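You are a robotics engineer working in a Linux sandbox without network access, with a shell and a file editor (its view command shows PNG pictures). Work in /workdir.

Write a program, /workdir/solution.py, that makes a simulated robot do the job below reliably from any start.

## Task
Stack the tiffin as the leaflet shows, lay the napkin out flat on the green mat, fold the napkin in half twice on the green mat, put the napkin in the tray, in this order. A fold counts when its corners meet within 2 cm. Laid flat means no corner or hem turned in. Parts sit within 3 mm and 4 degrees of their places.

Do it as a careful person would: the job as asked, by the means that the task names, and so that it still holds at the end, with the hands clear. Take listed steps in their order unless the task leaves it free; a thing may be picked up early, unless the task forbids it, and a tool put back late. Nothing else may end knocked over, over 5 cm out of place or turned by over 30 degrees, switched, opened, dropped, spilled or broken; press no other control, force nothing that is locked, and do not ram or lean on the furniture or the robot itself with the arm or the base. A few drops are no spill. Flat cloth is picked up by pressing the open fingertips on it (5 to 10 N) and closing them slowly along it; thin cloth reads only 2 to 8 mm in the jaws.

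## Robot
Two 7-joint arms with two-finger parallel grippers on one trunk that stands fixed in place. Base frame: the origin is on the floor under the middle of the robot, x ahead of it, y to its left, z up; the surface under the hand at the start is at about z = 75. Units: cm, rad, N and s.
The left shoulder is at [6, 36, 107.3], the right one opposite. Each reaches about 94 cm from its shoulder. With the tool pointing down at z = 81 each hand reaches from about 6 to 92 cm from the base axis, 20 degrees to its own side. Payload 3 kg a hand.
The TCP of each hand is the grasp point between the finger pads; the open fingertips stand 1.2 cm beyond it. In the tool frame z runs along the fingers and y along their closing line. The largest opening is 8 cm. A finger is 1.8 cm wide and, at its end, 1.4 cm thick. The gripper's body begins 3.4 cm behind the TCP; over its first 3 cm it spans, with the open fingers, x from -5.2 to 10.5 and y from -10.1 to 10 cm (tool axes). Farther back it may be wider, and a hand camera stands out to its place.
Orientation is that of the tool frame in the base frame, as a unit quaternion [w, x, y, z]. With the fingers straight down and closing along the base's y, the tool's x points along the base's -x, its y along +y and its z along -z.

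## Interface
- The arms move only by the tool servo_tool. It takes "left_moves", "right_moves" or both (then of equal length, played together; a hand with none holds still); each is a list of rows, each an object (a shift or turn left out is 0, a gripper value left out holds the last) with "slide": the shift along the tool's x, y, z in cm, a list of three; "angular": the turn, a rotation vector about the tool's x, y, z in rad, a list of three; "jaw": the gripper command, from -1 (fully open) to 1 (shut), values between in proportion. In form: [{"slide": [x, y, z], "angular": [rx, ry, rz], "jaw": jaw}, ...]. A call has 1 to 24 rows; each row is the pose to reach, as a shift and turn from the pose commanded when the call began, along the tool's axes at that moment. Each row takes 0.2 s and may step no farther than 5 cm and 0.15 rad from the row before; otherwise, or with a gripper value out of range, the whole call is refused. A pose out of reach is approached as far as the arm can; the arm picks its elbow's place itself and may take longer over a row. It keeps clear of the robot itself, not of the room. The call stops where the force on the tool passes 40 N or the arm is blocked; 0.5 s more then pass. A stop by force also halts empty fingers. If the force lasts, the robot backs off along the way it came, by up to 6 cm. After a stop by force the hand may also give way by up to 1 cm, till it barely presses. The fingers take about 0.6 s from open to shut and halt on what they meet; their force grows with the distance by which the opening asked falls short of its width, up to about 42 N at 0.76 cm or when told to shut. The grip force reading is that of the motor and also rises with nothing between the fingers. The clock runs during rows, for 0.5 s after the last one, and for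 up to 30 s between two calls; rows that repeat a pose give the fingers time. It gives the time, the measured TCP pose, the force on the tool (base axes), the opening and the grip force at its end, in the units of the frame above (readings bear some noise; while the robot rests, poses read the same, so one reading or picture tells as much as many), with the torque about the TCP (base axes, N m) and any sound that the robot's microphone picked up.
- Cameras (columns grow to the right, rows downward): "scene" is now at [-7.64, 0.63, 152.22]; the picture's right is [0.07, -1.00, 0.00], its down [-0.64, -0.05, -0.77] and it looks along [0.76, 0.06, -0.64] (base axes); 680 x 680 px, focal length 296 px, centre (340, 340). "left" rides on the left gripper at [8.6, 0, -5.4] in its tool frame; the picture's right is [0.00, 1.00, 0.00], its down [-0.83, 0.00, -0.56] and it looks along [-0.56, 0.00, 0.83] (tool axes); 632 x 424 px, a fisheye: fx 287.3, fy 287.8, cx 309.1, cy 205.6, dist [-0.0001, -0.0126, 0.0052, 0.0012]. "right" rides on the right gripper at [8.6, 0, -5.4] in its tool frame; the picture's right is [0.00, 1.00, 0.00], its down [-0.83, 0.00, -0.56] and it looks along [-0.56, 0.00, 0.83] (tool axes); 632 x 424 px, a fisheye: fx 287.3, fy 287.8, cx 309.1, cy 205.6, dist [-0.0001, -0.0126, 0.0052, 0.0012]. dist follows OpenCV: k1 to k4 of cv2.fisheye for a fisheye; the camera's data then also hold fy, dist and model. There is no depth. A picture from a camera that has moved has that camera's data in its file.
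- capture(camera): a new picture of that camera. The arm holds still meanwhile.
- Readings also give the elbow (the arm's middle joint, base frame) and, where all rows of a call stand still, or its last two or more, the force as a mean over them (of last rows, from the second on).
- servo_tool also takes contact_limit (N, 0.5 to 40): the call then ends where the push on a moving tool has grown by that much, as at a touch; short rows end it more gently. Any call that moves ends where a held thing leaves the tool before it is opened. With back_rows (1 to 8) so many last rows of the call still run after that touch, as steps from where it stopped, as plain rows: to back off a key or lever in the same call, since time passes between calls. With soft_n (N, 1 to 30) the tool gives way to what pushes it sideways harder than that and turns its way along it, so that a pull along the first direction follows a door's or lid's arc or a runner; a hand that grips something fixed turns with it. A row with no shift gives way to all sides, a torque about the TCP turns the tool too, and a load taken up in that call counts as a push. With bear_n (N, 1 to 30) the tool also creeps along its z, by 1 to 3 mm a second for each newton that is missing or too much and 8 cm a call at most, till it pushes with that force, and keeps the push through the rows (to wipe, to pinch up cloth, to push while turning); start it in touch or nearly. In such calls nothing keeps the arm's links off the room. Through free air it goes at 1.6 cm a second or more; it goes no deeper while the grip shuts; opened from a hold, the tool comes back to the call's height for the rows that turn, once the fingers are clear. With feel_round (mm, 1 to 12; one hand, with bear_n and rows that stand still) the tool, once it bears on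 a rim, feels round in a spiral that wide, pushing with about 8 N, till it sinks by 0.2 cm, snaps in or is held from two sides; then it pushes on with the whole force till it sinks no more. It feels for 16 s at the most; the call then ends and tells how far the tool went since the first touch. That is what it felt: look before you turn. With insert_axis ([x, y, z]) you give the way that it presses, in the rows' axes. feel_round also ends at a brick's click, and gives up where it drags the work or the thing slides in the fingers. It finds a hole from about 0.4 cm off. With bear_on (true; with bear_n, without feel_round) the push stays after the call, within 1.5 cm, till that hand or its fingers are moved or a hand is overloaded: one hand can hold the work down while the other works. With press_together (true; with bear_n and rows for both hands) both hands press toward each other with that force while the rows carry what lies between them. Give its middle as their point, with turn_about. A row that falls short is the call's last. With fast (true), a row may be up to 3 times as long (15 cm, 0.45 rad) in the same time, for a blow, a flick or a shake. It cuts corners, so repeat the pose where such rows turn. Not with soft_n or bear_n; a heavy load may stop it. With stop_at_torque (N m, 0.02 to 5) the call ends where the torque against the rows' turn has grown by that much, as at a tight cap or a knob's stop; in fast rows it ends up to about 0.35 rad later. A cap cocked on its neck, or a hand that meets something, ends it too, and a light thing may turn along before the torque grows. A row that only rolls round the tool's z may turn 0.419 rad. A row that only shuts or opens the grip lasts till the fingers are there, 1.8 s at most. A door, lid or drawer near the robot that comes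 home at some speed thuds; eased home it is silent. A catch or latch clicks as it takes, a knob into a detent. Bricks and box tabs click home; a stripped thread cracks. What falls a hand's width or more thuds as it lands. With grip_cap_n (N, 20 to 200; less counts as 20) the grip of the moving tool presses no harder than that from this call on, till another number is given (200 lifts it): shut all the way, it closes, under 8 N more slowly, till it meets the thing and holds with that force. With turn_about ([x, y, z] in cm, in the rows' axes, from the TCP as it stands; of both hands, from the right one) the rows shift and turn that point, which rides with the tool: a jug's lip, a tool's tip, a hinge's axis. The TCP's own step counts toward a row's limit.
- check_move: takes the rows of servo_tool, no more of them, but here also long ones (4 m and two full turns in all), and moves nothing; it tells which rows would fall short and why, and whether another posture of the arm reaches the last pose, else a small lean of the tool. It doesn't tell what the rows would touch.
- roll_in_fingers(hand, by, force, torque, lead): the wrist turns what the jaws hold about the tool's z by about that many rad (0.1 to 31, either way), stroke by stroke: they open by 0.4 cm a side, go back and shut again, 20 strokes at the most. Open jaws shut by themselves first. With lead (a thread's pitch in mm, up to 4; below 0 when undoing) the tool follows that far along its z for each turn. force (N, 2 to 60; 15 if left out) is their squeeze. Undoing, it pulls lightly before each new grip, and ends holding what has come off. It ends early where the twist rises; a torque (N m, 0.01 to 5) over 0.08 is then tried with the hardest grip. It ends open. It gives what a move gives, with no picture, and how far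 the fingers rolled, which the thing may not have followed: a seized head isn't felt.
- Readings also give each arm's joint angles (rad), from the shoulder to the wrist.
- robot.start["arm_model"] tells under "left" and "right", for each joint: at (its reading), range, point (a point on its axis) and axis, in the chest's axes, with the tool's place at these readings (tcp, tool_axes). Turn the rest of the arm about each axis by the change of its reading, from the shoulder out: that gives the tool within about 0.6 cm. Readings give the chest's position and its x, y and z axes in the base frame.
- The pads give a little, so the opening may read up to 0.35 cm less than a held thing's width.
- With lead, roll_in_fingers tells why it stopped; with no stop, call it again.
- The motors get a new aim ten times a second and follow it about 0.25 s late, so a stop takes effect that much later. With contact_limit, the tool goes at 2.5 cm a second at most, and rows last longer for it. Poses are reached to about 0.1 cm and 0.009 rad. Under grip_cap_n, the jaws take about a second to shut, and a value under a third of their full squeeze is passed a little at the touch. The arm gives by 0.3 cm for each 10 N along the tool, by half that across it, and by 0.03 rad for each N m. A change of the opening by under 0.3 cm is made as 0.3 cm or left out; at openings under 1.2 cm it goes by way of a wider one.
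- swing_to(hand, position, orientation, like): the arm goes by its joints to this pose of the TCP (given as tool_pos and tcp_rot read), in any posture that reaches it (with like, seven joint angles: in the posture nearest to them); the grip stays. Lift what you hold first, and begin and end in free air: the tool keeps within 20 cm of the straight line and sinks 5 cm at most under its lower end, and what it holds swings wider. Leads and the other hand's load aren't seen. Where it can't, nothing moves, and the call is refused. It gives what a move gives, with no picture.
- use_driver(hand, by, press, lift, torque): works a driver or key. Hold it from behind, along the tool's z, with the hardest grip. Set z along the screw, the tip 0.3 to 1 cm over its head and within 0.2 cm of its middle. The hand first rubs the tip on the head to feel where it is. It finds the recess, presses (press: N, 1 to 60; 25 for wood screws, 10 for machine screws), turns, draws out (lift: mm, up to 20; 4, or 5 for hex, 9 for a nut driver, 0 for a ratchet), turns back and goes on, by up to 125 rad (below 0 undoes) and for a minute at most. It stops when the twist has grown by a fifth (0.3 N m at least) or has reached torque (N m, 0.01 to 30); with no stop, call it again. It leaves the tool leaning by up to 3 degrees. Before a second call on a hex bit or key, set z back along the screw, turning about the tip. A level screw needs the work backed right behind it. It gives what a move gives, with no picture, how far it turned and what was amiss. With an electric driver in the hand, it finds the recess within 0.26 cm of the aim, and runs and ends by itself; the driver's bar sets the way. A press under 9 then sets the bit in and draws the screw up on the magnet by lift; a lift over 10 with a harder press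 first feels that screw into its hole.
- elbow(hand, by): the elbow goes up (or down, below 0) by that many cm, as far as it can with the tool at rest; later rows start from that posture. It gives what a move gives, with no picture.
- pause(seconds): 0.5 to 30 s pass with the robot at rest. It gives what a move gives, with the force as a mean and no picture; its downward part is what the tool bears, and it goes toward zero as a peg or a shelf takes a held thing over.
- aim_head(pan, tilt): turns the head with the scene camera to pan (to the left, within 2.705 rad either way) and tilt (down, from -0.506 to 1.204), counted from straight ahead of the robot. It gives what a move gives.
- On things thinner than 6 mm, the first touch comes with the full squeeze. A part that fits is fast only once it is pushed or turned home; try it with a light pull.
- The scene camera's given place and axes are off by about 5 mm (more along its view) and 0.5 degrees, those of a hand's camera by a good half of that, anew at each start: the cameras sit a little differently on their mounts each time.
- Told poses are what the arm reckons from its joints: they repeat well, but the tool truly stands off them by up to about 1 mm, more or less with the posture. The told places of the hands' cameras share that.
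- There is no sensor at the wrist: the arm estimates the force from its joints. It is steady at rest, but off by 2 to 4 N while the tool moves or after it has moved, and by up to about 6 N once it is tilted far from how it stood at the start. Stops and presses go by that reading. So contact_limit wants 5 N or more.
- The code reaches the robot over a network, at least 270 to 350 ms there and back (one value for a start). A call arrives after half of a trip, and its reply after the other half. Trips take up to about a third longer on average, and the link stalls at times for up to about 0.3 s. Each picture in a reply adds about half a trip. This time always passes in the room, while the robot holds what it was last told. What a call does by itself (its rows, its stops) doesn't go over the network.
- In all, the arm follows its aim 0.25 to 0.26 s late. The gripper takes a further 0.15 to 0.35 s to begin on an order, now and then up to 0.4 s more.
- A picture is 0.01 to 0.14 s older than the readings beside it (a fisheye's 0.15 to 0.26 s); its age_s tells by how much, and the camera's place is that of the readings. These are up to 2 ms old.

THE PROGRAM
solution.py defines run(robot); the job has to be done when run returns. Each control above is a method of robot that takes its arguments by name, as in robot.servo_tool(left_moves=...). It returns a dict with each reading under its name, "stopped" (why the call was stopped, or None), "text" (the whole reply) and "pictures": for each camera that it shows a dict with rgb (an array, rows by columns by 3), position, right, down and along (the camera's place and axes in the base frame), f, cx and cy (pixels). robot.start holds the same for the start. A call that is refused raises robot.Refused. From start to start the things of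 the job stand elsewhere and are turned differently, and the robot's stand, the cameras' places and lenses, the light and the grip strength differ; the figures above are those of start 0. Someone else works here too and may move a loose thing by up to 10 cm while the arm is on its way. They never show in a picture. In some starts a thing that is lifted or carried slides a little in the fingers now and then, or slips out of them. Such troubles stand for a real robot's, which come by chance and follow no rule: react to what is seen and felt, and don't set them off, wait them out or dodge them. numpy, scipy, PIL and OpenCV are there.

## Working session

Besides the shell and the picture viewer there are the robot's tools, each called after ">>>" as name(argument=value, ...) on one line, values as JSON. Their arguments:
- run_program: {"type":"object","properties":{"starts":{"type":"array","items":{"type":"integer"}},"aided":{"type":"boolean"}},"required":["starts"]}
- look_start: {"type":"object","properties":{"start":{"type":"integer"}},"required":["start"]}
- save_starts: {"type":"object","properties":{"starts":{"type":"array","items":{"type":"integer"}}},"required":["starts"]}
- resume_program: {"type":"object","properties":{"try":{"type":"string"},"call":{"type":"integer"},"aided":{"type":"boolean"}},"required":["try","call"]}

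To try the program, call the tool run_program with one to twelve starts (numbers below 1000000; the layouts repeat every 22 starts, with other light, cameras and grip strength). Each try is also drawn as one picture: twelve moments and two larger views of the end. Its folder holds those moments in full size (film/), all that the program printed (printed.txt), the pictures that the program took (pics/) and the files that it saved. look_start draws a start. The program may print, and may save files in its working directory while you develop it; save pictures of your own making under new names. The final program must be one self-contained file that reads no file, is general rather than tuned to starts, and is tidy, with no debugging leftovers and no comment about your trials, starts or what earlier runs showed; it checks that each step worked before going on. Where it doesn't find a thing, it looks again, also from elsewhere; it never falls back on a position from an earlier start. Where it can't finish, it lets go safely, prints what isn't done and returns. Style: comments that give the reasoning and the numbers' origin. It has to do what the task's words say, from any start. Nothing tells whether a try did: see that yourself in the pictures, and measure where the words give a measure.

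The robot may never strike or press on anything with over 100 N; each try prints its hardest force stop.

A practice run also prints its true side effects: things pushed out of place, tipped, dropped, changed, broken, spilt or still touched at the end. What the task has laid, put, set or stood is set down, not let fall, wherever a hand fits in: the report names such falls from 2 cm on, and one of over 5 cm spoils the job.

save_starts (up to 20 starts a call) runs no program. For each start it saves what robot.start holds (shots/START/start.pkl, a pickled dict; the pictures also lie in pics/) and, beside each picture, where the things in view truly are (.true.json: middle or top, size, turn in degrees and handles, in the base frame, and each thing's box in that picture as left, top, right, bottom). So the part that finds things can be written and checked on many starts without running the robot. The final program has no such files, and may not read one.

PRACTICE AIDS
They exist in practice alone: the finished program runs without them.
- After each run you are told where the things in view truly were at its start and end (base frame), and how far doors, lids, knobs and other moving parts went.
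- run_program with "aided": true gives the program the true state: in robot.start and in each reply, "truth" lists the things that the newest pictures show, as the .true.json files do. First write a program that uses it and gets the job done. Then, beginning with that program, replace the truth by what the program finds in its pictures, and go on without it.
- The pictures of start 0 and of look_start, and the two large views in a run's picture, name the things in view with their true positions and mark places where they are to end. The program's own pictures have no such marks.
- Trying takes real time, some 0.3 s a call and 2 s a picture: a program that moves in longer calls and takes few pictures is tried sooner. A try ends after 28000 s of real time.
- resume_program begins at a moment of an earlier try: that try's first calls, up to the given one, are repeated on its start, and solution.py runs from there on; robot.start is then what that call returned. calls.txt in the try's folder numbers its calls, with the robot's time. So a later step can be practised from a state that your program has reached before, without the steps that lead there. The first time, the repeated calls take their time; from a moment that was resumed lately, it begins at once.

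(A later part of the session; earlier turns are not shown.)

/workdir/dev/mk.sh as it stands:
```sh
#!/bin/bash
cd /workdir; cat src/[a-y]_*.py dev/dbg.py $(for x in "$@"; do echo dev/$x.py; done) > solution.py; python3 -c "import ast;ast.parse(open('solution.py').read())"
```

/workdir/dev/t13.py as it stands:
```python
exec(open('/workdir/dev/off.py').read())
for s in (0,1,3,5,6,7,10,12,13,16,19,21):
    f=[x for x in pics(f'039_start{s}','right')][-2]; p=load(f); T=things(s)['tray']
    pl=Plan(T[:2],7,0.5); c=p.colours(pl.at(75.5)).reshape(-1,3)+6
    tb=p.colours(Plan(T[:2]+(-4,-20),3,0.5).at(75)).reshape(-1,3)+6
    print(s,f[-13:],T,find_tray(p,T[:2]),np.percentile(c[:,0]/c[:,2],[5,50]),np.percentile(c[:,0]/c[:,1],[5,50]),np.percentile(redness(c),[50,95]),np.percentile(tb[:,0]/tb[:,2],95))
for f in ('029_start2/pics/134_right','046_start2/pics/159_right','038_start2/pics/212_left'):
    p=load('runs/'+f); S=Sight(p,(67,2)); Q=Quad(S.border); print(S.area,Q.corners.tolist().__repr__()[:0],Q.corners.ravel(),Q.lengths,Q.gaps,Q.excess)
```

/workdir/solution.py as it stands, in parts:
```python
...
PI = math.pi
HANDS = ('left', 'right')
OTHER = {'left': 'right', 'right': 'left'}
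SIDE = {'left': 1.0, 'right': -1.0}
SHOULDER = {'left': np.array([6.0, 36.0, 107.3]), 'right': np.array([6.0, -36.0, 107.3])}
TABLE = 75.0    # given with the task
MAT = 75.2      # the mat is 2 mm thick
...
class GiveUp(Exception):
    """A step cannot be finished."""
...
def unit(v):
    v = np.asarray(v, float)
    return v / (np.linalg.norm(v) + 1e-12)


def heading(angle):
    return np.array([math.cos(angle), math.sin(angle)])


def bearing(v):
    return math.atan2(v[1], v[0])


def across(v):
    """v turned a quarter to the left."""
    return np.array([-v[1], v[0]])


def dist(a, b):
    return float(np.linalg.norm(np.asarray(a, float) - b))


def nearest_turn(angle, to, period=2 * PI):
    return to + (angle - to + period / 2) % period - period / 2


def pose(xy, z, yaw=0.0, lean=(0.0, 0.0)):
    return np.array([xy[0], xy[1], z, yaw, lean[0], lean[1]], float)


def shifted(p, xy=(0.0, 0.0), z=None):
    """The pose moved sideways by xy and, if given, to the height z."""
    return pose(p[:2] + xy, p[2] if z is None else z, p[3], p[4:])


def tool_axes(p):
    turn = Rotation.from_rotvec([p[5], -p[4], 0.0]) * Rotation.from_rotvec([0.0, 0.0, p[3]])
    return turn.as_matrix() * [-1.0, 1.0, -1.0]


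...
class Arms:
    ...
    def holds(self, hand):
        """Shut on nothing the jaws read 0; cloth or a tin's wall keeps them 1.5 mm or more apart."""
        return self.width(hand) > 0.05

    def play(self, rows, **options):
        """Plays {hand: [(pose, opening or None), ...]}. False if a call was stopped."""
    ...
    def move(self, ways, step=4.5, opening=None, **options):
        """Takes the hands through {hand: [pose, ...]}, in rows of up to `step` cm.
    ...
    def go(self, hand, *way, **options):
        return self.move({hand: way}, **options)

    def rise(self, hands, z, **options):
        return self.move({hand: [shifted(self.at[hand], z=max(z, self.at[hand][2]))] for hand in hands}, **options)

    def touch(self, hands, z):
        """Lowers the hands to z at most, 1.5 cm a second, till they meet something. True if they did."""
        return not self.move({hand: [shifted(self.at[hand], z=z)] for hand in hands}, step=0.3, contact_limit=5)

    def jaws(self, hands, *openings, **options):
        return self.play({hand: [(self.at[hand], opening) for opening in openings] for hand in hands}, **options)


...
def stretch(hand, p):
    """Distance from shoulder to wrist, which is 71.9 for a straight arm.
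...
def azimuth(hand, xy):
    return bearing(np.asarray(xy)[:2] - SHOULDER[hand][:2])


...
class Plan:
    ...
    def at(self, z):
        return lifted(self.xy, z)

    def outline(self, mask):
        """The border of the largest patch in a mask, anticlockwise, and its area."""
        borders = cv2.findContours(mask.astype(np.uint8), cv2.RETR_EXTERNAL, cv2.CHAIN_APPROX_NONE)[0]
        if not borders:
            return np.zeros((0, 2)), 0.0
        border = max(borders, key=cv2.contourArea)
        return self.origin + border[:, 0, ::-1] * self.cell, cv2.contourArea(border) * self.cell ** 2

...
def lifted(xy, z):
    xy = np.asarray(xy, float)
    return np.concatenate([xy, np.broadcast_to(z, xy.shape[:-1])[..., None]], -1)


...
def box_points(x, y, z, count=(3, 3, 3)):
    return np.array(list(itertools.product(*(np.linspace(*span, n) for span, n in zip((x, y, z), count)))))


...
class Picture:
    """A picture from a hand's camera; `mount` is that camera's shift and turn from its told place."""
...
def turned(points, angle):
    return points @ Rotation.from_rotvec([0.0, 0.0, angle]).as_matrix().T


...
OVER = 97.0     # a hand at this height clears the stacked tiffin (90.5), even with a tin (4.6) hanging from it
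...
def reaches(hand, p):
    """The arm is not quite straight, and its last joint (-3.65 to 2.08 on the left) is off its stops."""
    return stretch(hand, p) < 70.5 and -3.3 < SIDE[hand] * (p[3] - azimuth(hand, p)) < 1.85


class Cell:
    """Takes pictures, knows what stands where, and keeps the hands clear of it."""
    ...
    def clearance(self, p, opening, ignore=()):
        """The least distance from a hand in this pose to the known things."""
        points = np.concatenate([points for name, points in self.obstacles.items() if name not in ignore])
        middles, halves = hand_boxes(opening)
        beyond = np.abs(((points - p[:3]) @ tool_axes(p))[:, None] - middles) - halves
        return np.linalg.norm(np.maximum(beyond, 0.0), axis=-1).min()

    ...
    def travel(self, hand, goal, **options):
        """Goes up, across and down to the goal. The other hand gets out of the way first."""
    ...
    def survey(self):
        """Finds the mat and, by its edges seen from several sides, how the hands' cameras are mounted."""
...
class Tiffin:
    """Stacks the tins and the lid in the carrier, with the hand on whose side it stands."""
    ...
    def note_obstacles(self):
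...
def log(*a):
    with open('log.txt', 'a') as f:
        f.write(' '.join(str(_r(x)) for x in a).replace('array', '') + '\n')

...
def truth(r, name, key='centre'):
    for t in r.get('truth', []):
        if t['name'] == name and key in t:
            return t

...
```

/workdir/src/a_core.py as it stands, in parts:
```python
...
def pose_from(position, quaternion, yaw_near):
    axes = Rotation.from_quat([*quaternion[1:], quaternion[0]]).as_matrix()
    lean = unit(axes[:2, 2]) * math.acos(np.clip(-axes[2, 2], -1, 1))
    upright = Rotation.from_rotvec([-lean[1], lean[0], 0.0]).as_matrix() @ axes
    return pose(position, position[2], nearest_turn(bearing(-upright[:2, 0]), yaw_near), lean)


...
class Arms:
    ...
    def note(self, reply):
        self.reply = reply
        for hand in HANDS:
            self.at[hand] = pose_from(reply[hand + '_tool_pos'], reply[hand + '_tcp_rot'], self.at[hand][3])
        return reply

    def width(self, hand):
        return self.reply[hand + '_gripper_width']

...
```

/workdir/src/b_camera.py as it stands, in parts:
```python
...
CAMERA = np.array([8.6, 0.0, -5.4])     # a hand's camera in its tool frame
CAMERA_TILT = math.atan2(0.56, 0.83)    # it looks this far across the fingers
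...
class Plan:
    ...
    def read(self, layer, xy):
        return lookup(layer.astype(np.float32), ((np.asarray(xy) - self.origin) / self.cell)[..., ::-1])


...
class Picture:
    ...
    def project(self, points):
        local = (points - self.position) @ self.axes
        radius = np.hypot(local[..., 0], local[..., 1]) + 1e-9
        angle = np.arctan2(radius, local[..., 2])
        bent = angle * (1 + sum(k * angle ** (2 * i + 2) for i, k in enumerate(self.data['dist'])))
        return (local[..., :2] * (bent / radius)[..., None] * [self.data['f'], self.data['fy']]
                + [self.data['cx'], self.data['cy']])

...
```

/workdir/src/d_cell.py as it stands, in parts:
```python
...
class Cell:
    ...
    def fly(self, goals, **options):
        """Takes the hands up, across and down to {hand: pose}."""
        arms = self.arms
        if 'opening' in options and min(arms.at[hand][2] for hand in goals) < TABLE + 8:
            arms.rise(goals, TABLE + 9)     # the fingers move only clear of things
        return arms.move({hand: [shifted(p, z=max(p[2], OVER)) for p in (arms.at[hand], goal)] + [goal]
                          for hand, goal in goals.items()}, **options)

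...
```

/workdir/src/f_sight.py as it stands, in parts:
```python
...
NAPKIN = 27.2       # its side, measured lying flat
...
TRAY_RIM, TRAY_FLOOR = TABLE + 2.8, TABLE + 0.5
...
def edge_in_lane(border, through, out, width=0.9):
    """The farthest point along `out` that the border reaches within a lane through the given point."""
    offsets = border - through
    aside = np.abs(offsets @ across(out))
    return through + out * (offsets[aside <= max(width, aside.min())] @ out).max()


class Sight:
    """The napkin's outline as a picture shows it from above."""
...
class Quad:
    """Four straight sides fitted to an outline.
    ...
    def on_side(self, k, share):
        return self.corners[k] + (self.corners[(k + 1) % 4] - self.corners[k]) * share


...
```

```bash
cd /workdir; sed -i 's/wood = (rgb\[..., 0\] > 1.75 \* rgb\[..., 2\]) \& (rgb\[..., 0\] > 1.15 \* rgb\[..., 1\])/wood = (rgb[..., 0] > 1.4 * rgb[..., 2]) \& (rgb[..., 0] > 1.1 * rgb[..., 1])/' src/f_sight.py; python3 dev/t13.py | sed 's/array//g' | head -12 | cut -c1-90
cat > src/g_cloth.py <<'E'


# ---------------------------------------------------------------- handling cloth

AHEAD, LEFT = np.array([1.0, 0.0]), np.array([0.0, 1.0])
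CLOTH = MAT + 0.15      # the height of fingertips that press on the napkin


def by_pad(stance, spot, z, way, opening=0.0, pitch=0.0):
    """The pose that puts the tip of one pad at (spot, z) and the other pad `opening` farther along `way`.

    The stance gives the yaw and a lean across the closing line; a pitch leans the fingers along `way`.
    """
    p = pose(spot, z + 0.9 * np.linalg.norm(stance[4:]), stance[3], stance[4:] + way * pitch)
    _, y, fingers = tool_axes(p).T
    p[:3] += y * np.sign(y[:2] @ way) * opening / 2 - fingers * 1.2
    return p


def leaning(hand, yaw, poses, most=0.55):
    """The stance at this yaw that leans the least, yet reaches all of `poses(stance)` or comes nearest to it.

    It leans across the closing line, so that both pads stay on the surface. Towards the camera it can
    lean by 0.28 only before that meets the table.
    """
    stance = pose((0, 0), 0, yaw)
    side = np.sign(heading(yaw) @ heading(azimuth(hand, poses(stance)[-1])))
    for lean in np.arange(0.0, min(most, 0.28 if side > 0 else most) + 0.01, 0.04):
        stance = pose((0, 0), 0, yaw, heading(yaw) * side * lean)
        if all(stretch(hand, p) < 70.0 for p in poses(stance)):
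            break
    return stance


def paired(hand, spot, z, way, opening=0.0, pitch=0.0):
    """A pose for working with both hands side by side, closing along `way`.

    Both cameras point to the right, away from the tiffin; near the robot the left wrist doesn't get quite round.
    """
    yaw = nearest_turn(bearing(way) + PI / 2, PI / 2, PI)
    if hand == 'left':
        yaw = min(yaw, azimuth(hand, spot) + 2.0)

    def poses(stance):
        return [by_pad(stance, spot, z, way, opening, pitch)]

    return poses(leaning(hand, yaw, poses))[0]


class Fingers:
    """Takes, lays and smooths cloth."""

    def __init__(self, cell):
        self.cell, self.arms = cell, cell.arms

    def stance(self, hands, way, poses, opening, ignore=()):
        """(hand, stance) that does best at closing along `way` in all of `poses(stance)`, or None."""
        best, best_merit = None, -math.inf
        for hand, half_turns in itertools.product(hands, range(-2, 3)):
            stance = leaning(hand, nearest_turn(bearing(way) + PI / 2, 0, PI) + half_turns * PI, poses)
            if all(reaches(hand, p) for p in poses(stance)):
                gap = min(self.cell.clearance(p, opening, ignore) for p in poses(stance))
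                merit = min(gap, 1.5) - 2 * np.linalg.norm(stance[4:]) - 0.1 * abs(stance[3] - self.arms.at[hand][3]) \
                    - 0.5 * (hand != min(hands, key=lambda h: abs(self.arms.at[h][1])))
                if gap > 0.3 and merit > best_merit:
                    best, best_merit = (hand, stance), merit
        return best

    def press(self, poses, opening, force):
        """Sets the fingertips down in {hand: pose} and bears on them."""
        arms, hands = self.arms, list(poses)
        over = {hand: shifted(p, z=p[2] + 5.0) for hand, p in poses.items()}
        if all(dist(arms.at[hand][:2], p[:2]) < 12 and abs(arms.at[hand][3] - p[3]) < 0.1 and arms.at[hand][2] < 85
               for hand, p in poses.items()):
            arms.move({hand: [shifted(arms.at[hand], z=p[2]), p] for hand, p in over.items()}, opening=opening)
        elif len(hands) == 1:
            self.cell.travel(hands[0], over[hands[0]], opening=opening)
        else:
            self.cell.fly(over, opening=opening)
        if arms.move({hand: [shifted(p, z=p[2] + 1.2)] for hand, p in poses.items()}, step=1.0, contact_limit=8):
            arms.touch(hands, min(p[2] for p in poses.values()) - 0.7)
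        arms.jaws(hands, None, None, None, bear_n=force)

    def gather(self, poses, opening, drifts):
        """Presses the open fingers on the cloth and shuts them slowly. True if every hand then holds some.

        A hand follows its drift by half of what it closes: so the pad on that side stays where it is.
        """
        arms = self.arms
        self.press(poses, opening, 8)
        for _ in range(3):
            width = max(arms.width(hand) for hand in poses)
            widths = [*np.arange(width - 0.3, 1.3, -0.3)[:21], 0, 0, 0]
            if arms.play({hand: [(shifted(arms.at[hand], drifts[hand] * (width - w) / 2), w) for w in widths]
                          for hand in poses}, bear_n=8):
                break
        return all(arms.holds(hand) for hand in poses)

    def scoop(self, hands, edge, out, span=6.2, z=CLOTH, ignore=()):
        """Takes all the layers at an edge: one pad pins the cloth `span` inside it, the other pushes it up.

        Gives the hand that holds it, or None.
        """
        def poses(stance):
            return [by_pad(stance, edge - out * span, z, out, span + 0.9)]

        plan = self.stance(hands, out, poses, span + 0.9, ignore)
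        if plan and self.gather({plan[0]: poses(plan[1])[0]}, span + 0.9, {plan[0]: -out}):
            return plan[0]
        return None

    def lay(self, poses_at, hang, run_up=5.0):
        """Lays what hangs `hang` below the fingertips, so that it trails out flat behind them.

        `poses_at(back, height, pitch)` gives {hand: pose} that far short of the end and over the surface.
        """
        arms = self.arms
        start = poses_at(hang + run_up, hang + 3.0, 0.0)
        arms.move({hand: [shifted(arms.at[hand], z=p[2]), p, p, p, p] for hand, p in start.items()}, step=2.5)
        path = [poses_at(*point) for point in ((hang + run_up - 1.0, hang + 1.0, 0.0), (0.57 * hang, 0.46 * hang, 0.6),
                                               (3.0, 2.8, 0.9), (0.0, 1.3, 1.0))]
        return all(arms.holds(hand) for hand in start) \
            and arms.move({hand: [poses[hand] for poses in path] for hand in start}, step=1.5) \
            and all(arms.holds(hand) for hand in start)

    def sweep(self, poses_at, run, opening=4.5):
        """Lets go of what has been laid and tips the pleat that was held forward, with the trailing pad.

        `poses_at(ahead, height, opening)` gives {hand: pose} with that pad so far on and over the surface.
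        """
        arms = self.arms
        path = [(poses_at(0.0, 1.5, w), w) for w in (1.5, (1.5 + opening) / 2, opening, opening, opening)]
        path += [(poses_at(ahead, 1.3, opening), None) for ahead in np.linspace(0, run, math.ceil(run / 0.8) + 1)[1:]]
        hands = list(path[0][0])
        arms.play({hand: [(poses[hand], w) for poses, w in path] for hand in hands})
        arms.touch(hands, min(arms.at[hand][2] for hand in hands) - 1.5)
        arms.jaws(hands, None, None, None, bear_n=6)
        lift = [poses_at(run - 0.3, 2.5, opening), poses_at(run - 2.0, 6.5, opening)]
        arms.move({hand: [poses[hand] for poses in lift] for hand in hands}, step=2.0)

    def iron(self, pin, way, z=CLOTH, stroke=8.0):
        """Pins the cloth with one pad and strokes it along `way` with the other, which unrolls a turned-in hem."""
        arms = self.arms

        def poses(stance):
            return [by_pad(stance, pin, z, way, opening) for opening in (0.0, stroke)]

        plan = self.stance(HANDS, way, poses, stroke)
        if plan is None:
            return False
        hand, stance = plan
        self.press({hand: poses(stance)[0]}, 0, 5)
        # The jaws follow their orders two rows later than the arm, so the arm gets its own that much later.
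        widths = [*np.linspace(1.3, stroke, round(stroke / 0.6)), stroke, stroke, stroke]
        arms.play({hand: [(shifted(arms.at[hand], way * late / 2), w) for late, w in zip([0, 0] + widths, widths)]},
                  bear_n=5)
        arms.rise([hand], z + 5.5, step=1.5)
        return True

    def put_down(self):
        """Lowers whatever the hands hold to the mat, and lets go."""
        arms = self.arms
        for hand in HANDS:
            if not arms.holds(hand):
                arms.jaws([hand], 4.0)
                arms.rise([hand], OVER)
        for hand in HANDS:
            if arms.holds(hand):
                if arms.at[hand][2] > TABLE + 8:
                    low = pose(self.cell.mat[:2] - (6, 0), MAT + 4.5, azimuth(hand, self.cell.mat[:2]))
                    self.cell.travel(hand, shifted(low, (-12, 0), OVER))
                    arms.go(hand, low, step=2.5)
                arms.jaws([hand], 3.0, 5.0, 5.0)
                arms.rise([hand], OVER)
E
cat > src/h_napkin.py <<'E'


# ---------------------------------------------------------------- the napkin

def within_reach(hand, xy, z, yaw):
    """A pose in free air, leaning away from the shoulder as far as the arm needs it."""
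    for lean in np.arange(0.0, 0.8, 0.05):
        p = pose(xy, z, yaw, heading(azimuth(hand, xy)) * lean)
        if stretch(hand, p) < 69.5:
            break
    return p


class Napkin:
    """Lays the napkin flat, folds it twice and puts it in the tray. What goes wrong is begun anew."""

    def __init__(self, cell):
        self.cell, self.arms, self.fingers = cell, cell.arms, Fingers(cell)
        self.mat = cell.mat[:2]
        self.near_edge = self.mat[0] - cell.mat[3] / 2
        # The napkin's line on the mat: a little towards the arm that has to reach the farthest.
        self.lane = self.mat[1] - np.clip(0.8 + 0.08 * self.mat[1], 0.0, 2.5)
        self.place = None
        self.tray = None

    def finish(self):
        self.find_tray()
        for _ in range(4):
            flat = self.spread()
            strip = self.fold_across(flat)
            quarter = strip and self.fold_along(strip)
            if quarter and self.put_in_tray(quarter):
                return
            self.fingers.put_down()
        raise GiveUp('the napkin does not stay folded')

    # ------------------------------------------------------------ looking

    def nearer(self, xy):
        return 'left' if xy[1] > 5 else 'right'

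    def find_tray(self, hands=HANDS):
        places = [self.tray[0]] * (self.tray is not None) + [self.mat + (-9, y) for y in (-33, -45, -22, 33)]
        for place in places:
            hand = self.nearer(place) if len(hands) > 1 else hands[0]
            self.tray = find_tray(self.cell.look(hand, place, 32, back=6), place)
            if self.tray is not None:
                rim = box_points((-10.2, 10.2), (-10.2, 10.2), (TRAY_RIM, TRAY_RIM), (15, 15, 1))
                rim = rim[np.abs(rim[:, :2]).max(1) > 10]
                self.cell.obstacles['tray'] = turned(rim, self.tray[1]) + lifted(self.tray[0], 0.0)
                return
        raise GiveUp('the tray is not to be seen')

    def look(self, z=CLOTH):
        """A sight of the whole napkin: where it was last, else anywhere on the table."""
        places = [self.place] * (self.place is not None) \
            + [self.mat + shift for shift in ((14, -34), (0, 0), (-22, 0), (-12, -36), (10, 34), (-22, 30))]
        for place in places:
            hand = self.nearer(place)
            for turn in (0.0, 0.7, -0.7):
                sight = Sight(self.cell.look(hand, place, 32, turn - 0.7 * azimuth(hand, place), 7), place, z)
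                if not sight.found:
                    break
                if sight.whole and dist(sight.centre, place) < 9:
                    self.place = sight.centre
                    return sight
                place = sight.centre
        raise GiveUp('the napkin is not to be seen')

    # ------------------------------------------------------------ laying it flat

    def spread(self):
        """Works on the napkin till it lies flat on the mat, and gives its outline."""
        for _ in range(9):
            sight = self.look()
            if sight.area < 0.55 * NAPKIN ** 2:
                self.open_up(sight)
            else:
                flat = self.smooth(sight)
                if flat:
                    return flat
                self.lay_out(self.look())
            self.fingers.put_down()
        raise GiveUp('the napkin does not come to lie flat')

    def take_tip(self, hands, sight):
        """Takes the napkin by what sticks out the most and is in reach: most likely a corner."""
        outs = sorted((heading(angle) for angle in np.arange(0, 2 * PI, PI / 12)),
                      key=lambda out: -((sight.tip(out) - sight.centre) @ out))
        for out in outs:
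            plan = self.fingers.stance(hands, out, lambda stance: [by_pad(stance, sight.tip(out) - out * 4.0, CLOTH, out, 4.9)], 4.9)
            if plan:
                return self.fingers.scoop([plan[0]], sight.tip(out), out, 4.0)
        raise GiveUp('the napkin is out of reach')

    def trail(self, hand):
        """Hangs the napkin from the hand and trails it out along the table's front. Its free tip is a corner."""
        arms, x = self.arms, self.near_edge - 13.0
        top = TABLE + 38.0
        start = within_reach(hand, (x, -19.0 * SIDE[hand]), top, 0.0)
        self.place = np.array([x, 0.0])
        return arms.go(hand, within_reach(hand, arms.at[hand][:2], TABLE + 22, arms.at[hand][3]),
                       within_reach(hand, (arms.at[hand][:2] + start[:2]) / 2, top, arms.at[hand][3] / 2),
                       start, start, start, step=3.0) \
            and arms.go(hand, pose((x, 2.0 * SIDE[hand]), TABLE + 17), pose((x, 22.0 * SIDE[hand]), TABLE + 4.5), step=2.5) \
            and arms.holds(hand)

    def look_while_holding(self, hand, place):
        return Sight(self.cell.look(hand, place, 30, -0.7 * azimuth(hand, place), 7), place)

    def open_up(self, sight):
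        """Opens a crumpled napkin by way of a triangle, and lays it roughly on the mat."""
        arms, fingers = self.arms, self.fingers
        hand = self.take_tip(HANDS, sight)
        for _ in range(3):
            if hand is None or not self.trail(hand):
                return
            other = OTHER[hand]
            cone = self.look_while_holding(other, self.place + (0, 6 * SIDE[other]))
            if not cone.found:
                return
            out = unit(cone.border[np.linalg.norm(cone.border - arms.at[hand][:2], axis=1).argmax()] - arms.at[hand][:2])
            tip = cone.tip(out)
            length = dist(tip, arms.at[hand][:2])
            print('cone', length)
            if fingers.scoop([other], tip, out, 4.0) is None:
                return
            if length > 28.0:       # from corner to corner it is 38.5, less what the fingers hold
                break
            arms.jaws([hand], 3.0, 5.0, 5.0)
            hand = other
        else:
            return
        self.cell.picture('left')
        # Held by opposite corners it hangs as a triangle; that is laid with its apex away from the robot.
        span = dist(arms.at['left'][:2], arms.at['right'][:2])
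        x, y = self.near_edge - 16.0, self.mat[1] - 1.0
        self.place = np.array([x + 8, y])

        def poses_at(back, height, _):
            return {hand: within_reach(hand, (x + back, y + SIDE[hand] * span / 2), MAT + 1.8 + height, 0.0) for hand in HANDS}

        if not fingers.lay(poses_at, 18.0, 3.0):
            return
        arms.jaws(['right'], 3.0, 5.0, 5.0)
        triangle = self.look_while_holding('right', self.place + (3, -3))
        if not triangle.found:
            return
        # A pinch takes the top layer only: so the right hand gets the corner next to the left one's.
        apex = triangle.border[triangle.border[:, 0].argmax()]
        leg = unit(np.array([x, y - span / 2]) - apex)
        spot = edge_in_lane(triangle.border, apex + leg * 7.0, across(leg), 3.0) - across(leg) * 3.2
        print('apex', apex, spot)

        def poses(stance):
            return [by_pad(stance, spot - leg * 2.5, CLOTH, leg, 5.0)]

        stance = pose((0, 0), 0, nearest_turn(bearing(leg) + PI / 2, PI / 2, PI))
        if not fingers.gather({'right': poses(stance)[0]}, 5.0, {'right': np.zeros(2)}):
            return
        self.cell.picture('right')
        span = max(dist(arms.at['left'][:2], arms.at['right'][:2]) - 0.5, 18.5)
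        self.lay_on_mat(span, 23.5, 3.5)

    def lay_on_mat(self, span, hang, lag=0.0):
        """Lays the napkin from the two hands on the mat, with its free hem just inside the mat's near edge."""
        ends = {hand: np.array([self.near_edge + 0.1 + hang - lag * (hand == 'right'), self.lane + SIDE[hand] * span / 2])
                for hand in HANDS}
        self.place = self.mat
        return self.lay_pair(ends, hang, 4.7)

    def lay_pair(self, ends, hang, run):
        if not self.fingers.lay(lambda back, height, pitch: {
                hand: paired(hand, end - AHEAD * back, MAT + height, AHEAD, 0.0, 0.33 * pitch) for hand, end in ends.items()}, hang):
            return False
        self.fingers.sweep(lambda ahead, height, opening: {
            hand: paired(hand, end + AHEAD * ahead, MAT + height, AHEAD, opening, 0.35) for hand, end in ends.items()}, run)
        return True

    def lay_out(self, sight):
        """Takes the near hem by both its ends, lets the napkin hang and lays it on the mat, other side up."""
        quad = Quad(sight.border)
        out, along = quad.out[0], across(quad.out[0])
        band = sight.border[(sight.border - quad.corners[0]) @ out > -6.0] @ along
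        edges = {hand: edge_in_lane(sight.border, quad.corners[0] + along * (end - quad.corners[0] @ along), out)
                 for hand, end in (('left', band.min() + 2.6), ('right', band.max() - 2.6))}
        span = dist(*edges.values())
        poses = {hand: paired(hand, edge - out * 6.2, CLOTH, out, 7.1) for hand, edge in edges.items()}
        print('lay_out', edges, span, [self.cell.clearance(p, 7.1) for p in poses.values()])
        if span < 17.5 or not all(self.cell.clearance(p, 7.1) > 0.3 and stretch(hand, p) < 70.5 for hand, p in poses.items()):
            self.open_up(sight)
        elif self.fingers.gather(poses, 7.1, {hand: -out for hand in HANDS}):
            self.lay_on_mat(span, NAPKIN - 6.2)

    def on_mat(self, quad):
        return np.all(np.abs(turned(lifted(quad.corners - self.mat, 0.0), -self.cell.mat[2])[:, :2]) < self.cell.mat[3:] / 2 + 0.5)

    def smooth(self, sight):
        """Irons turned-in corners and hems out. Gives the outline if the napkin then lies flat on the mat."""
        for strokes_left in (2, 1, 0):
            quad = Quad(sight.border)
            print('quad', sight.area, quad.corners.ravel(), quad.lengths, quad.gaps, quad.excess)
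            if not self.on_mat(quad) or quad.lengths.min() < 23.0 or quad.gaps.max() > 4.0:
                return None
            if quad.lengths.min() > NAPKIN - 1.0 and quad.gaps.max() < 0.9 and quad.excess < 0.9:
                return quad
            if not strokes_left:
                return None
            for k in range(4):
                corner = quad.corners[k]
                for side, other in (((k - 1) % 4, k), (k, (k - 1) % 4)):
                    short = NAPKIN - quad.lengths[other]
                    if quad.gaps[k] > 0.7 or short > 0.8 and k in (2, 3):
                        print('iron', k, side)
                        self.fingers.iron(corner - quad.out[other] * 2.0 - quad.out[side] * 7.0, quad.out[side])
            sight = self.look()

    # ------------------------------------------------------------ folding

    def fold_across(self, flat):
        """Pinches the middle line up at both its ends and lays the hanging halves down together."""
        spots = {'left': flat.on_side(3, 0.5), 'right': flat.on_side(1, 0.5)}
        line = unit(spots['left'] - spots['right'])
        way, span = -across(line), dist(*spots.values()) - 4.6
        poses = {hand: paired(hand, spot - line * SIDE[hand] * 2.3 - way * 3.0, CLOTH, way, 6.0) for hand, spot in spots.items()}
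        if not self.fingers.gather(poses, 6.0, {hand: np.zeros(2) for hand in HANDS}):
            return None
        ends = {hand: np.array([self.mat[0] + 8.5, self.lane + SIDE[hand] * span / 2]) for hand in HANDS}
        self.place = np.array([self.mat[0] + 4.5, self.lane])
        if not self.lay_pair(ends, NAPKIN / 2 - 3.0, 1.0):
            return None
        strip = Quad(self.look(CLOTH + 0.3).border)
        print('strip', strip.corners.ravel(), strip.lengths, strip.gaps, strip.excess)
        return strip if strip.lengths[1::2].max() < 15.0 and strip.lengths[::2].min() > 25.0 else None

    def fold_along(self, strip):
        """Turns one half of the strip over like a page, and irons out the hem that was held."""
        fingers, arms = self.fingers, self.arms
        hand = 'left' if strip.centre[1] > 0 else 'right'
        start, end = (strip.on_side(k, 0.5) for k in ((3, 1) if hand == 'left' else (1, 3)))
        way = unit(end - start)
        source, target = start + way * 6.2, end - way * 7.2

        def poses(stance):
            return [by_pad(stance, source, CLOTH, -way, 7.1), by_pad(stance, target + way * 4.0, MAT + 1.8, way, 4.5, 0.35)]

        plan = fingers.stance([hand], way, poses, 7.1)
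        print('fold_along', plan)
        if plan is None or not fingers.gather({hand: poses(plan[1])[0]}, 7.1, {hand: way}):
            return None
        path = [by_pad(plan[1], source + (target - source) * share, MAT + height, way, 0.0, 0.33 * pitch)
                for share, height, pitch in ((0.03, 2, 0), (0.25, 7, 0.2), (0.65, 7, 0.8), (0.92, 3.5, 1), (1, 2, 1))]
        if not (arms.go(hand, *path, step=1.5) and arms.holds(hand)):
            return None
        fingers.sweep(lambda ahead, height, opening: {
            hand: by_pad(plan[1], target + way * ahead, MAT + 0.4 + height, way, opening, 0.35)}, 4.0)
        self.place = end - way * 7.0
        for back in (10.3, 6.8):
            self.look(CLOTH + 0.6)
            for aside in (-3.6, 3.6):
                fingers.iron(end - way * back + AHEAD * aside, way, CLOTH + 0.4)
        quarter = Quad(self.look(CLOTH + 0.6).border)
        print('quarter', quarter.corners.ravel(), quarter.lengths, quarter.gaps, quarter.excess)
        quarter.spine = 3 if hand == 'left' else 1
        return quarter

    def put_in_tray(self, quarter):
        """Carries the folded napkin by its last fold, which holds all four layers."""
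        fingers = self.fingers
        self.find_tray()
        middle, turn = self.tray
        edge, out = quarter.on_side(quarter.spine, 0.5), quarter.out[quarter.spine]
        hands = sorted(HANDS, key=lambda hand: max(dist(SHOULDER[hand][:2], xy) for xy in (edge, middle)))
        hand = fingers.scoop(hands[:1], edge, out, 4.5, CLOTH + 0.4)
        if hand is None:
            return False
        self.cell.picture(hand)
        way = heading(nearest_turn(turn, bearing(out), PI / 2))
        end = middle + way * 3.0

        def poses(stance):
            return [by_pad(stance, end, TRAY_FLOOR + 1.5, way, 4.0, 0.2)]

        stance = leaning(hand, nearest_turn(bearing(way) + PI / 2, self.arms.at[hand][3], PI), poses, 0.2)
        self.place = middle
        if not fingers.lay(lambda back, height, pitch: {
                hand: by_pad(stance, end - way * back, TRAY_FLOOR + 0.4 + height + 1.0 * (pitch == 0), way, 0.0, 0.2 * pitch)}, 9.5, 1.5):
            return False
        self.cell.picture(hand)
        fingers.sweep(lambda ahead, height, opening: {
            hand: by_pad(stance, end + way * ahead, TRAY_FLOOR + 0.4 + height, way, opening, 0.2)}, 1.0, 3.5)
        laid = Quad(self.look(TRAY_FLOOR + 0.8).border)
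        print('laid', laid.corners.ravel(), laid.lengths, laid.gaps, laid.excess)
        return True
E
cat > dev/x6.py <<'E'
print = log
NPIC = [0]
def picture(self, hand):
    r = self.arms.robot.capture(camera=hand); NPIC[0] += 1
    t = truth(r, 'napkin')
    if t and self.mat is not None:
        c = np.array(t['own_corners'])
        log('  pic%d' % NPIC[0], hand[0], 't%d' % self.arms.reply['time_s'], ' '.join('%.1f,%.1f,%.1f' % (p[0], p[1], p[2] - 75.2) for p in c), 'open', t['lies_open'], 'top %.1f' % (t['top_z'] - 75.2), 'sides', np.round(np.linalg.norm(c - np.roll(c, -1, 0), axis=1), 1), 'max %.1f' % np.linalg.norm(c[:, None] - c, axis=-1).max())
    return Picture(r['pictures'][hand], self.arms.at[hand], self.arms.width(hand), self.mounts[hand])
Cell.picture = picture
def traced(cls, name):
    f = getattr(cls, name)
    def g(self, *a, **k):
        if cls is Napkin: log('>', name)
        r = f(self, *a, **k)
        if cls is not Napkin: log('   .', name, r, [round(self.arms.width(h), 2) for h in HANDS])
        return r
    setattr(cls, name, g)
for n in ('open_up', 'lay_out', 'fold_across', 'fold_along', 'put_in_tray'): traced(Napkin, n)
for n in ('gather', 'lay'): traced(Fingers, n)
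def fake_tiffin(cell):
    t = Tiffin(cell); t.axis = cell.mat[:2] + (-8.5, 24.5); t.bail = 0.0; t.count = 4; t.note_obstacles()
def main(robot):
    cell = Cell(robot)
    cell.survey()
    log('mat', cell.mat)
    fake_tiffin(cell)
    n = Napkin(cell)
    n.find_tray()
    flat = n.spread()
    strip = n.fold_across(flat)
    quarter = strip and n.fold_along(strip)
    quarter and n.put_in_tray(quarter)
E
sed -i 's/for _ in range(9):/for _ in range(4):/' src/h_napkin.py
bash dev/mk.sh x6; python3 -m pyflakes solution.py 2>&1 | head
```

```text
0 021_right.png [ 56.5 -30.   76.4] (([ 56.78, -29.67]), -0.2763274641777498) [1.76 1.85] 
1 020_right.png [ 60.5 -39.4  76.4] (([ 60.39, -39.12]), -0.044089031320424965) [1.85 1.94
3 021_right.png [ 59.9 -28.2  76.4] (([ 60.09, -28.07]), -0.03634775466378315) [1.79 1.88]
5 021_right.png [ 60.7 -29.5  76.4] (([ 60.82, -28.98]), -0.15660239421214772) [1.67 1.76]
6 021_right.png [ 58.6 -17.7  76.4] (([ 58.64, -17.88]), 0.047583298407691044) [1.81 1.89]
7 021_right.png [ 52.4 -21.6  76.4] (([ 52.2 , -21.85]), -0.4908516147283031) [1.85 1.95] 
10 021_right.png [ 56.2 -30.4  76.4] (([ 56.22, -30.09]), -0.1275094898319038) [1.66 1.75]
12 021_right.png [ 57.9 -19.8  76.4] (([ 57.99, -19.69]), -0.130211533073898) [1.74 1.82] 
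13 021_right.png [ 57.4 -31.5  76.4] (([ 57.4 , -30.97]), 0.3302972891955598) [1.72 1.8 ] 
16 021_right.png [ 60.8 -19.5  76.4] (([ 60.45, -19.27]), -0.10191837596900566) [1.86 1.96
19 021_right.png [ 54.8 -12.6  76.4] (([ 55.3, -12.5]), -0.5331557954861572) [1.67 1.74] [
21 021_right.png [ 58.2 -30.9  76.4] (([ 58.09, -30.85]), 0.38633702288112026) [1.54 1.63]
python3.13: No module named pyflakes
```

```bash
cd /workdir; cat > dev/mock.py <<'E'
"""dry run of the napkin code: ideal arms, painted pictures"""
exec(open('/workdir/dev/off.py').read())
class Mock:
    def __init__(s, y0):
        s.y0 = y0; s.P = {h: np.array([58., 30 * SIDE[h], 105]) for h in HANDS}; s.R = {h: np.diag([-1., 1, -1]) for h in HANDS}; s.w = {h: 8. for h in HANDS}
        s.t = 0; s.start = s.reply(); s.poly = np.array([(83,-24),(87.7,-24),(89,-30),(91.6,-40.3),(82,-44.5),(75,-34),(83,-29)]) + (0, y0 - 2.5); s.cell = None; s.worst = {}
    def reply(s, stopped=None):
        r = {'stopped': stopped, 'text': '', 'time_s': s.t}
        for h in HANDS:
            q = Rotation.from_matrix(s.R[h]).as_quat(); r[h + '_tool_pos'] = s.P[h].copy(); r[h + '_tcp_rot'] = [q[3], *q[:3]]; r[h + '_gripper_width'] = s.w[h]
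        return r
    def servo_tool(s, contact_limit=None, bear_n=None, **m):
        stop = None; paths = {}
        for h in HANDS:
            rows = m.get(h + '_moves')
            if not rows: continue
            assert 1 <= len(rows) <= 24
            P0, R0 = s.P[h], s.R[h]; s.t += 0.2 * len(rows) / len(m) + 0.8 / len(m)
            for r in rows:
                P = P0 + R0 @ r['slide']; R = R0 @ Rotation.from_rotvec(r['angular']).as_matrix()
                assert dist(P, s.P[h]) <= 5 and np.linalg.norm(Rotation.from_matrix(s.R[h].T @ R).as_rotvec()) <= 0.15, (h, P, s.P[h])
                s.P[h], s.R[h] = P, R
                if 'jaw' in r: s.w[h] = max(4 * (1 - r['jaw']), 0.2)
                q = Rotation.from_matrix(R).as_quat(); p = pose_from(P, [q[3], *q[:3]], s.cell.arms.at[h][3])
                if s.cell.obstacles:
                    for k, v, bad in (('stretch', stretch(h, p), lambda v: v > 71), ('clear', -s.cell.clearance(p, s.w[h]), lambda v: v > -0.3), ('wrist', SIDE[h] * (p[3] - azimuth(h, p)), lambda v: v > 2.1)):
                        key = (s.stage, h, k)
                        if bad(v) and v > s.worst.get(key, (-99,))[0]: s.worst[key] = (round(v, 2), p.round(2))
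                if contact_limit and P[2] < 76.5: stop = 'touch'; break
        return s.reply(stop)
    def capture(s, camera):
        c, n = math.cos(CAMERA_TILT), math.sin(CAMERA_TILT); C = s.R[camera] @ np.array([[0, 1, 0], [-c, 0, -n], [-n, 0, c]]).T
        d = dict(position=s.P[camera] + s.R[camera] @ CAMERA, right=C[:, 0], down=C[:, 1], along=C[:, 2], f=287.3, fy=287.8, cx=309.1, cy=205.6, dist=np.zeros(4), rgb=np.full((424, 632, 3), 150, np.uint8))
        p = Picture(d, s.cell.arms.at[camera], 8, np.zeros(6))
        def paint(poly, z, col):
            pts = np.concatenate([np.linspace(a, b, 30) for a, b in zip(poly, np.roll(poly, -1, 0))]); cv2.fillPoly(d['rgb'], [(p.project(lifted(pts, z)) * 16).astype(np.int32)], col, shift=4)
        paint(turned(lifted(rect(-10.5, 10.5, -10.5, 10.5), 0), -0.3)[:, :2] + (57, s.y0 - 33), TRAY_RIM, (160, 120, 80)); paint(s.poly, 75.4, (170, 60, 55))
        return {'pictures': {camera: d}}
rect = lambda a, b, c, d: np.array([(a, c), (b, c), (b, d), (a, d)], float)
for y0 in (2.5, -7.5, 12.5, 22.5):
    m = Mock(y0); cell = m.cell = Cell(m); cell.mat = np.array([66.55, y0, 0, 32.4, 34.8]); m.stage = 'start'
    leaflet = box_points((0, 0), (-23, 23), (0, 27), count=(1, 24, 14)); leaflet[:, 0] = 16.6 + 0.6 * leaflet[:, 2]; cell.obstacles['leaflet'] = leaflet + (66.55, y0, 75)
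    t = Tiffin(cell); t.axis = cell.mat[:2] + (-8.5, 24.5); t.bail = 0.0; t.count = 4; t.note_obstacles()
    n = Napkin(cell); L = n.lane
    shapes = iter([np.array([(37, 12), (42, 6), (38, -20), (36, -20), (32, 6)]), np.array([(34, y0 + 15), (52, y0 - 1), (34, y0 - 17)]), rect(50, 71, L - 13, L + 13), rect(51, 77, L - 13.6, L + 13.6), rect(64.5, 78, L - 13.6, L + 13.6),
                   rect(64.5, 78, L - 13.6, L) if L > 0 else rect(64.5, 78, L, L + 13.6), rect(50, 64, y0 - 40, y0 - 26)])
    def hook(o, name, nxt):
        f = getattr(o, name)
        def g(*a, **k):
            if not nxt: m.stage = name
            r = f(*a, **k)
            if nxt: m.poly = next(shapes)
            if name == 'iron' and m.stage == 'smooth': m.poly = rect(51, 78.2, L - 13.6, L + 13.6)
            return r
        setattr(o, name, g)
    hook(n, 'trail', 1); hook(n.fingers, 'lay', 1)
    for k in ('open_up', 'lay_out', 'smooth', 'fold_across', 'fold_along', 'put_in_tray'): hook(n, k, 0)
    fi = n.fingers.iron
    def iron(*a, **k):
        r = fi(*a, **k)
        if not r: _print('   no iron', a[:2])
        if m.stage == 'smooth': m.poly = rect(51, 78.2, L - 13.6, L + 13.6)
        return r
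    n.fingers.iron = iron
    import builtins; _print = builtins.print; print = (lambda *a: None) if y0 != 2.5 or len(sys.argv) < 2 else _print
    n.find_tray(); flat = n.spread(); strip = n.fold_across(flat); m.poly = next(shapes); q = n.fold_along(strip); ok = q and n.put_in_tray(q)
    _print(y0, 'done', ok, 't', round(m.t))
    for k, v in m.worst.items(): _print('   ', k, v)
E
python3 dev/mock.py v 2>&1 | sed 's/array//g; s/np.float64//g' | cut -c1-200
```

```text
Traceback (most recent call last):
  File "/workdir/dev/mock.py", line 66, in <module>
    n.find_tray(); flat = n.spread(); strip = n.fold_across(flat); m.poly = next(shapes); q = n.fold_along(strip); ok = q and n.put_in_tray(q)
    ~~~~~~~~~~~^^
  File "src", line 1094, in find_tray
TypeError: 'NoneType' object is not subscriptable
```

```bash
cd /workdir; sed -i 's/places = \[self.tray\[0\]\] \* (self.tray is not None) + /places = ([self.tray[0]] if self.tray else []) + /' src/h_napkin.py; python3 dev/mock.py v 2>&1 | sed 's/array//g; s/np.float64//g' | cut -c1-200
```

```text
cone 34.00218542332032
apex [51.97  1.38] [44.69 -0.84]
quad 548.234375 [ 50.01  14.6   50.01 -11.53  71.01 -11.53  71.01  14.6 ] [26.12 21.   26.12 21.  ] [0.12 0.12 0.12 0.12] 0.12499999999988631
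lay_out {'left': ([50.02, 11.93]), 'right': ([49.89, -8.99])} 20.92537335385036 [(3.5264993678506755), (2.1500000000000146)]
quad 711.7109375 [ 50.92  15.12  50.92 -12.12  77.05 -12.12  77.05  15.12] [27.25 26.12 27.25 26.12] [0.12 0.12 0.18 0.12] 0.12499999999987388
iron 2 2
iron 3 2
quad 744.3515625 [ 50.98  15.14  50.98 -12.24  78.36 -12.24  78.36  15.14] [27.38 27.38 27.38 27.38] [0.18 0.18 0.28 0.18] 0.12499999999987566
strip [ 64.42  15.    64.42 -12.    77.92 -12.    77.92  15.  ] [27.  13.5 27.  13.5] [0.18 0.12 0.12 0.12] 0.12499999999987566
fold_along ('left', ([0., 0., 0., 0., 0., 0.]))
quarter [ 64.5    1.45  64.5  -12.05  77.75 -12.05  77.75   1.45] [13.5  13.25 13.5  13.25] [0.18 0.18 0.18 0.18] 0.12499999999988631
laid [ 50.   -23.77  50.   -37.27  63.62 -37.27  63.62 -23.77] [13.5  13.62 13.5  13.62] [0.12 0.12 0.12 0.18] 0.12499999999987566
2.5 done True t 394
    ('open_up', 'left', 'clear') ((-0.05), ([80.35, 11.35, 76.9 ,  1.57,  0.35, -0.  ]))
   no iron (([67.58, -1.  ]), ([0., 1.]))
-7.5 done True t 359
    ('open_up', 'left', 'clear') ((-0.05), ([80.35,  2.13, 76.9 ,  1.56,  0.35, -0.  ]))
12.5 done True t 389
    ('open_up', 'left', 'clear') ((-0.05), ([80.35, 20.57, 76.9 ,  1.57,  0.35,  0.  ]))
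    ('put_in_tray', 'left', 'stretch') (71.83, ([ 54.64, -28.14,  90.6 ,  -0.3 ,  -0.  ,  -0.  ]))
22.5 done True t 393
    ('open_up', 'left', 'clear') ((-0.05), ([80.35, 29.86, 76.9 ,  1.57,  0.35,  0.  ]))
```

```bash
cd /workdir; python3 - <<'E'
s=open('src/g_cloth.py').read()
a=s.index('        for hand, half_turns in'); b=s.index('    def press(')
s=s[:a]+'''        busy = min(hands, key=lambda hand: abs(self.arms.at[hand][1]))
        for hand, half_turns in itertools.product(hands, range(-2, 3)):
            yaw = nearest_turn(bearing(way) + PI / 2, 0, PI) + half_turns * PI
            leans = [pose((0, 0), 0, yaw, heading(yaw) * lean) for lean in (-0.3, -0.15, 0.15, 0.28)]
            for stance in [leaning(hand, yaw, poses)] + leans:
                if all(reaches(hand, p) for p in poses(stance)):
                    gap = min(self.cell.clearance(p, opening, ignore) for p in poses(stance))
                    merit = min(gap, 1.2) - 4 * np.linalg.norm(stance[4:]) - 0.1 * abs(yaw - self.arms.at[hand][3]) \\
                        - 0.5 * (hand != busy)
                    if gap > 0.3 and merit > best_merit:
                        best, best_merit = (hand, stance), merit
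        return best

'''+s[b:]
open('src/g_cloth.py','w').write(s)
s=open('src/h_napkin.py').read()
s=s.replace('''        self.lay_on_mat(span, 23.5, 3.5)

    def lay_on_mat(self, span, hang, lag=0.0):''','''        self.lay_on_mat(span, 23.5, 2.0, 3.5)

    def lay_on_mat(self, span, hang, run, lag=0.0):''')
s=s.replace("return self.lay_pair(ends, hang, 4.7)","return self.lay_pair(ends, hang, run)").replace("self.lay_on_mat(span, NAPKIN - 6.2)","self.lay_on_mat(span, NAPKIN - 6.2, 4.7)")
a=s.index("        way = heading(nearest_turn(turn, bearing(out), PI / 2))"); b=s.index("        self.place = middle\n")
s=s[:a]+'''        # Of the tray's four directions, the one in which the arm is the least stretched.
        plans = []
        for change in nearest_turn(turn - bearing(out), 0, PI / 2) + np.arange(-2, 3) * PI / 2:
            way = heading(bearing(out) + change)

            def poses(stance):
                return [by_pad(stance, middle - way * 8.0, TRAY_FLOOR + 14, way),
                        by_pad(stance, middle + way * 4.0, TRAY_FLOOR + 1.5, way, 3.5, 0.2)]

            stance = leaning(hand, self.arms.at[hand][3] + change, poses, 0.2)
            plans.append((not all(reaches(hand, p) for p in poses(stance)), abs(change), change, stance))
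        _, _, change, stance = min(plans, key=lambda plan: plan[:3])
        way = heading(bearing(out) + change)
        end = middle + way * 3.0
'''+s[b:]
s=s.replace("self.mat[0] + 8.5","self.mat[0] + 9.0").replace("(-3.6, 3.6)","(-3.4, 3.4)")
open('src/h_napkin.py','w').write(s)
E
python3 dev/mock.py 2>&1 | sed 's/array//g; s/np.float64//g' | cut -c1-200; bash dev/mk.sh x6
```

```text
2.5 done True t 393
   no iron (([67.77, -1.  ]), ([0., 1.]))
-7.5 done True t 358
12.5 done True t 404
22.5 done True t 392
```

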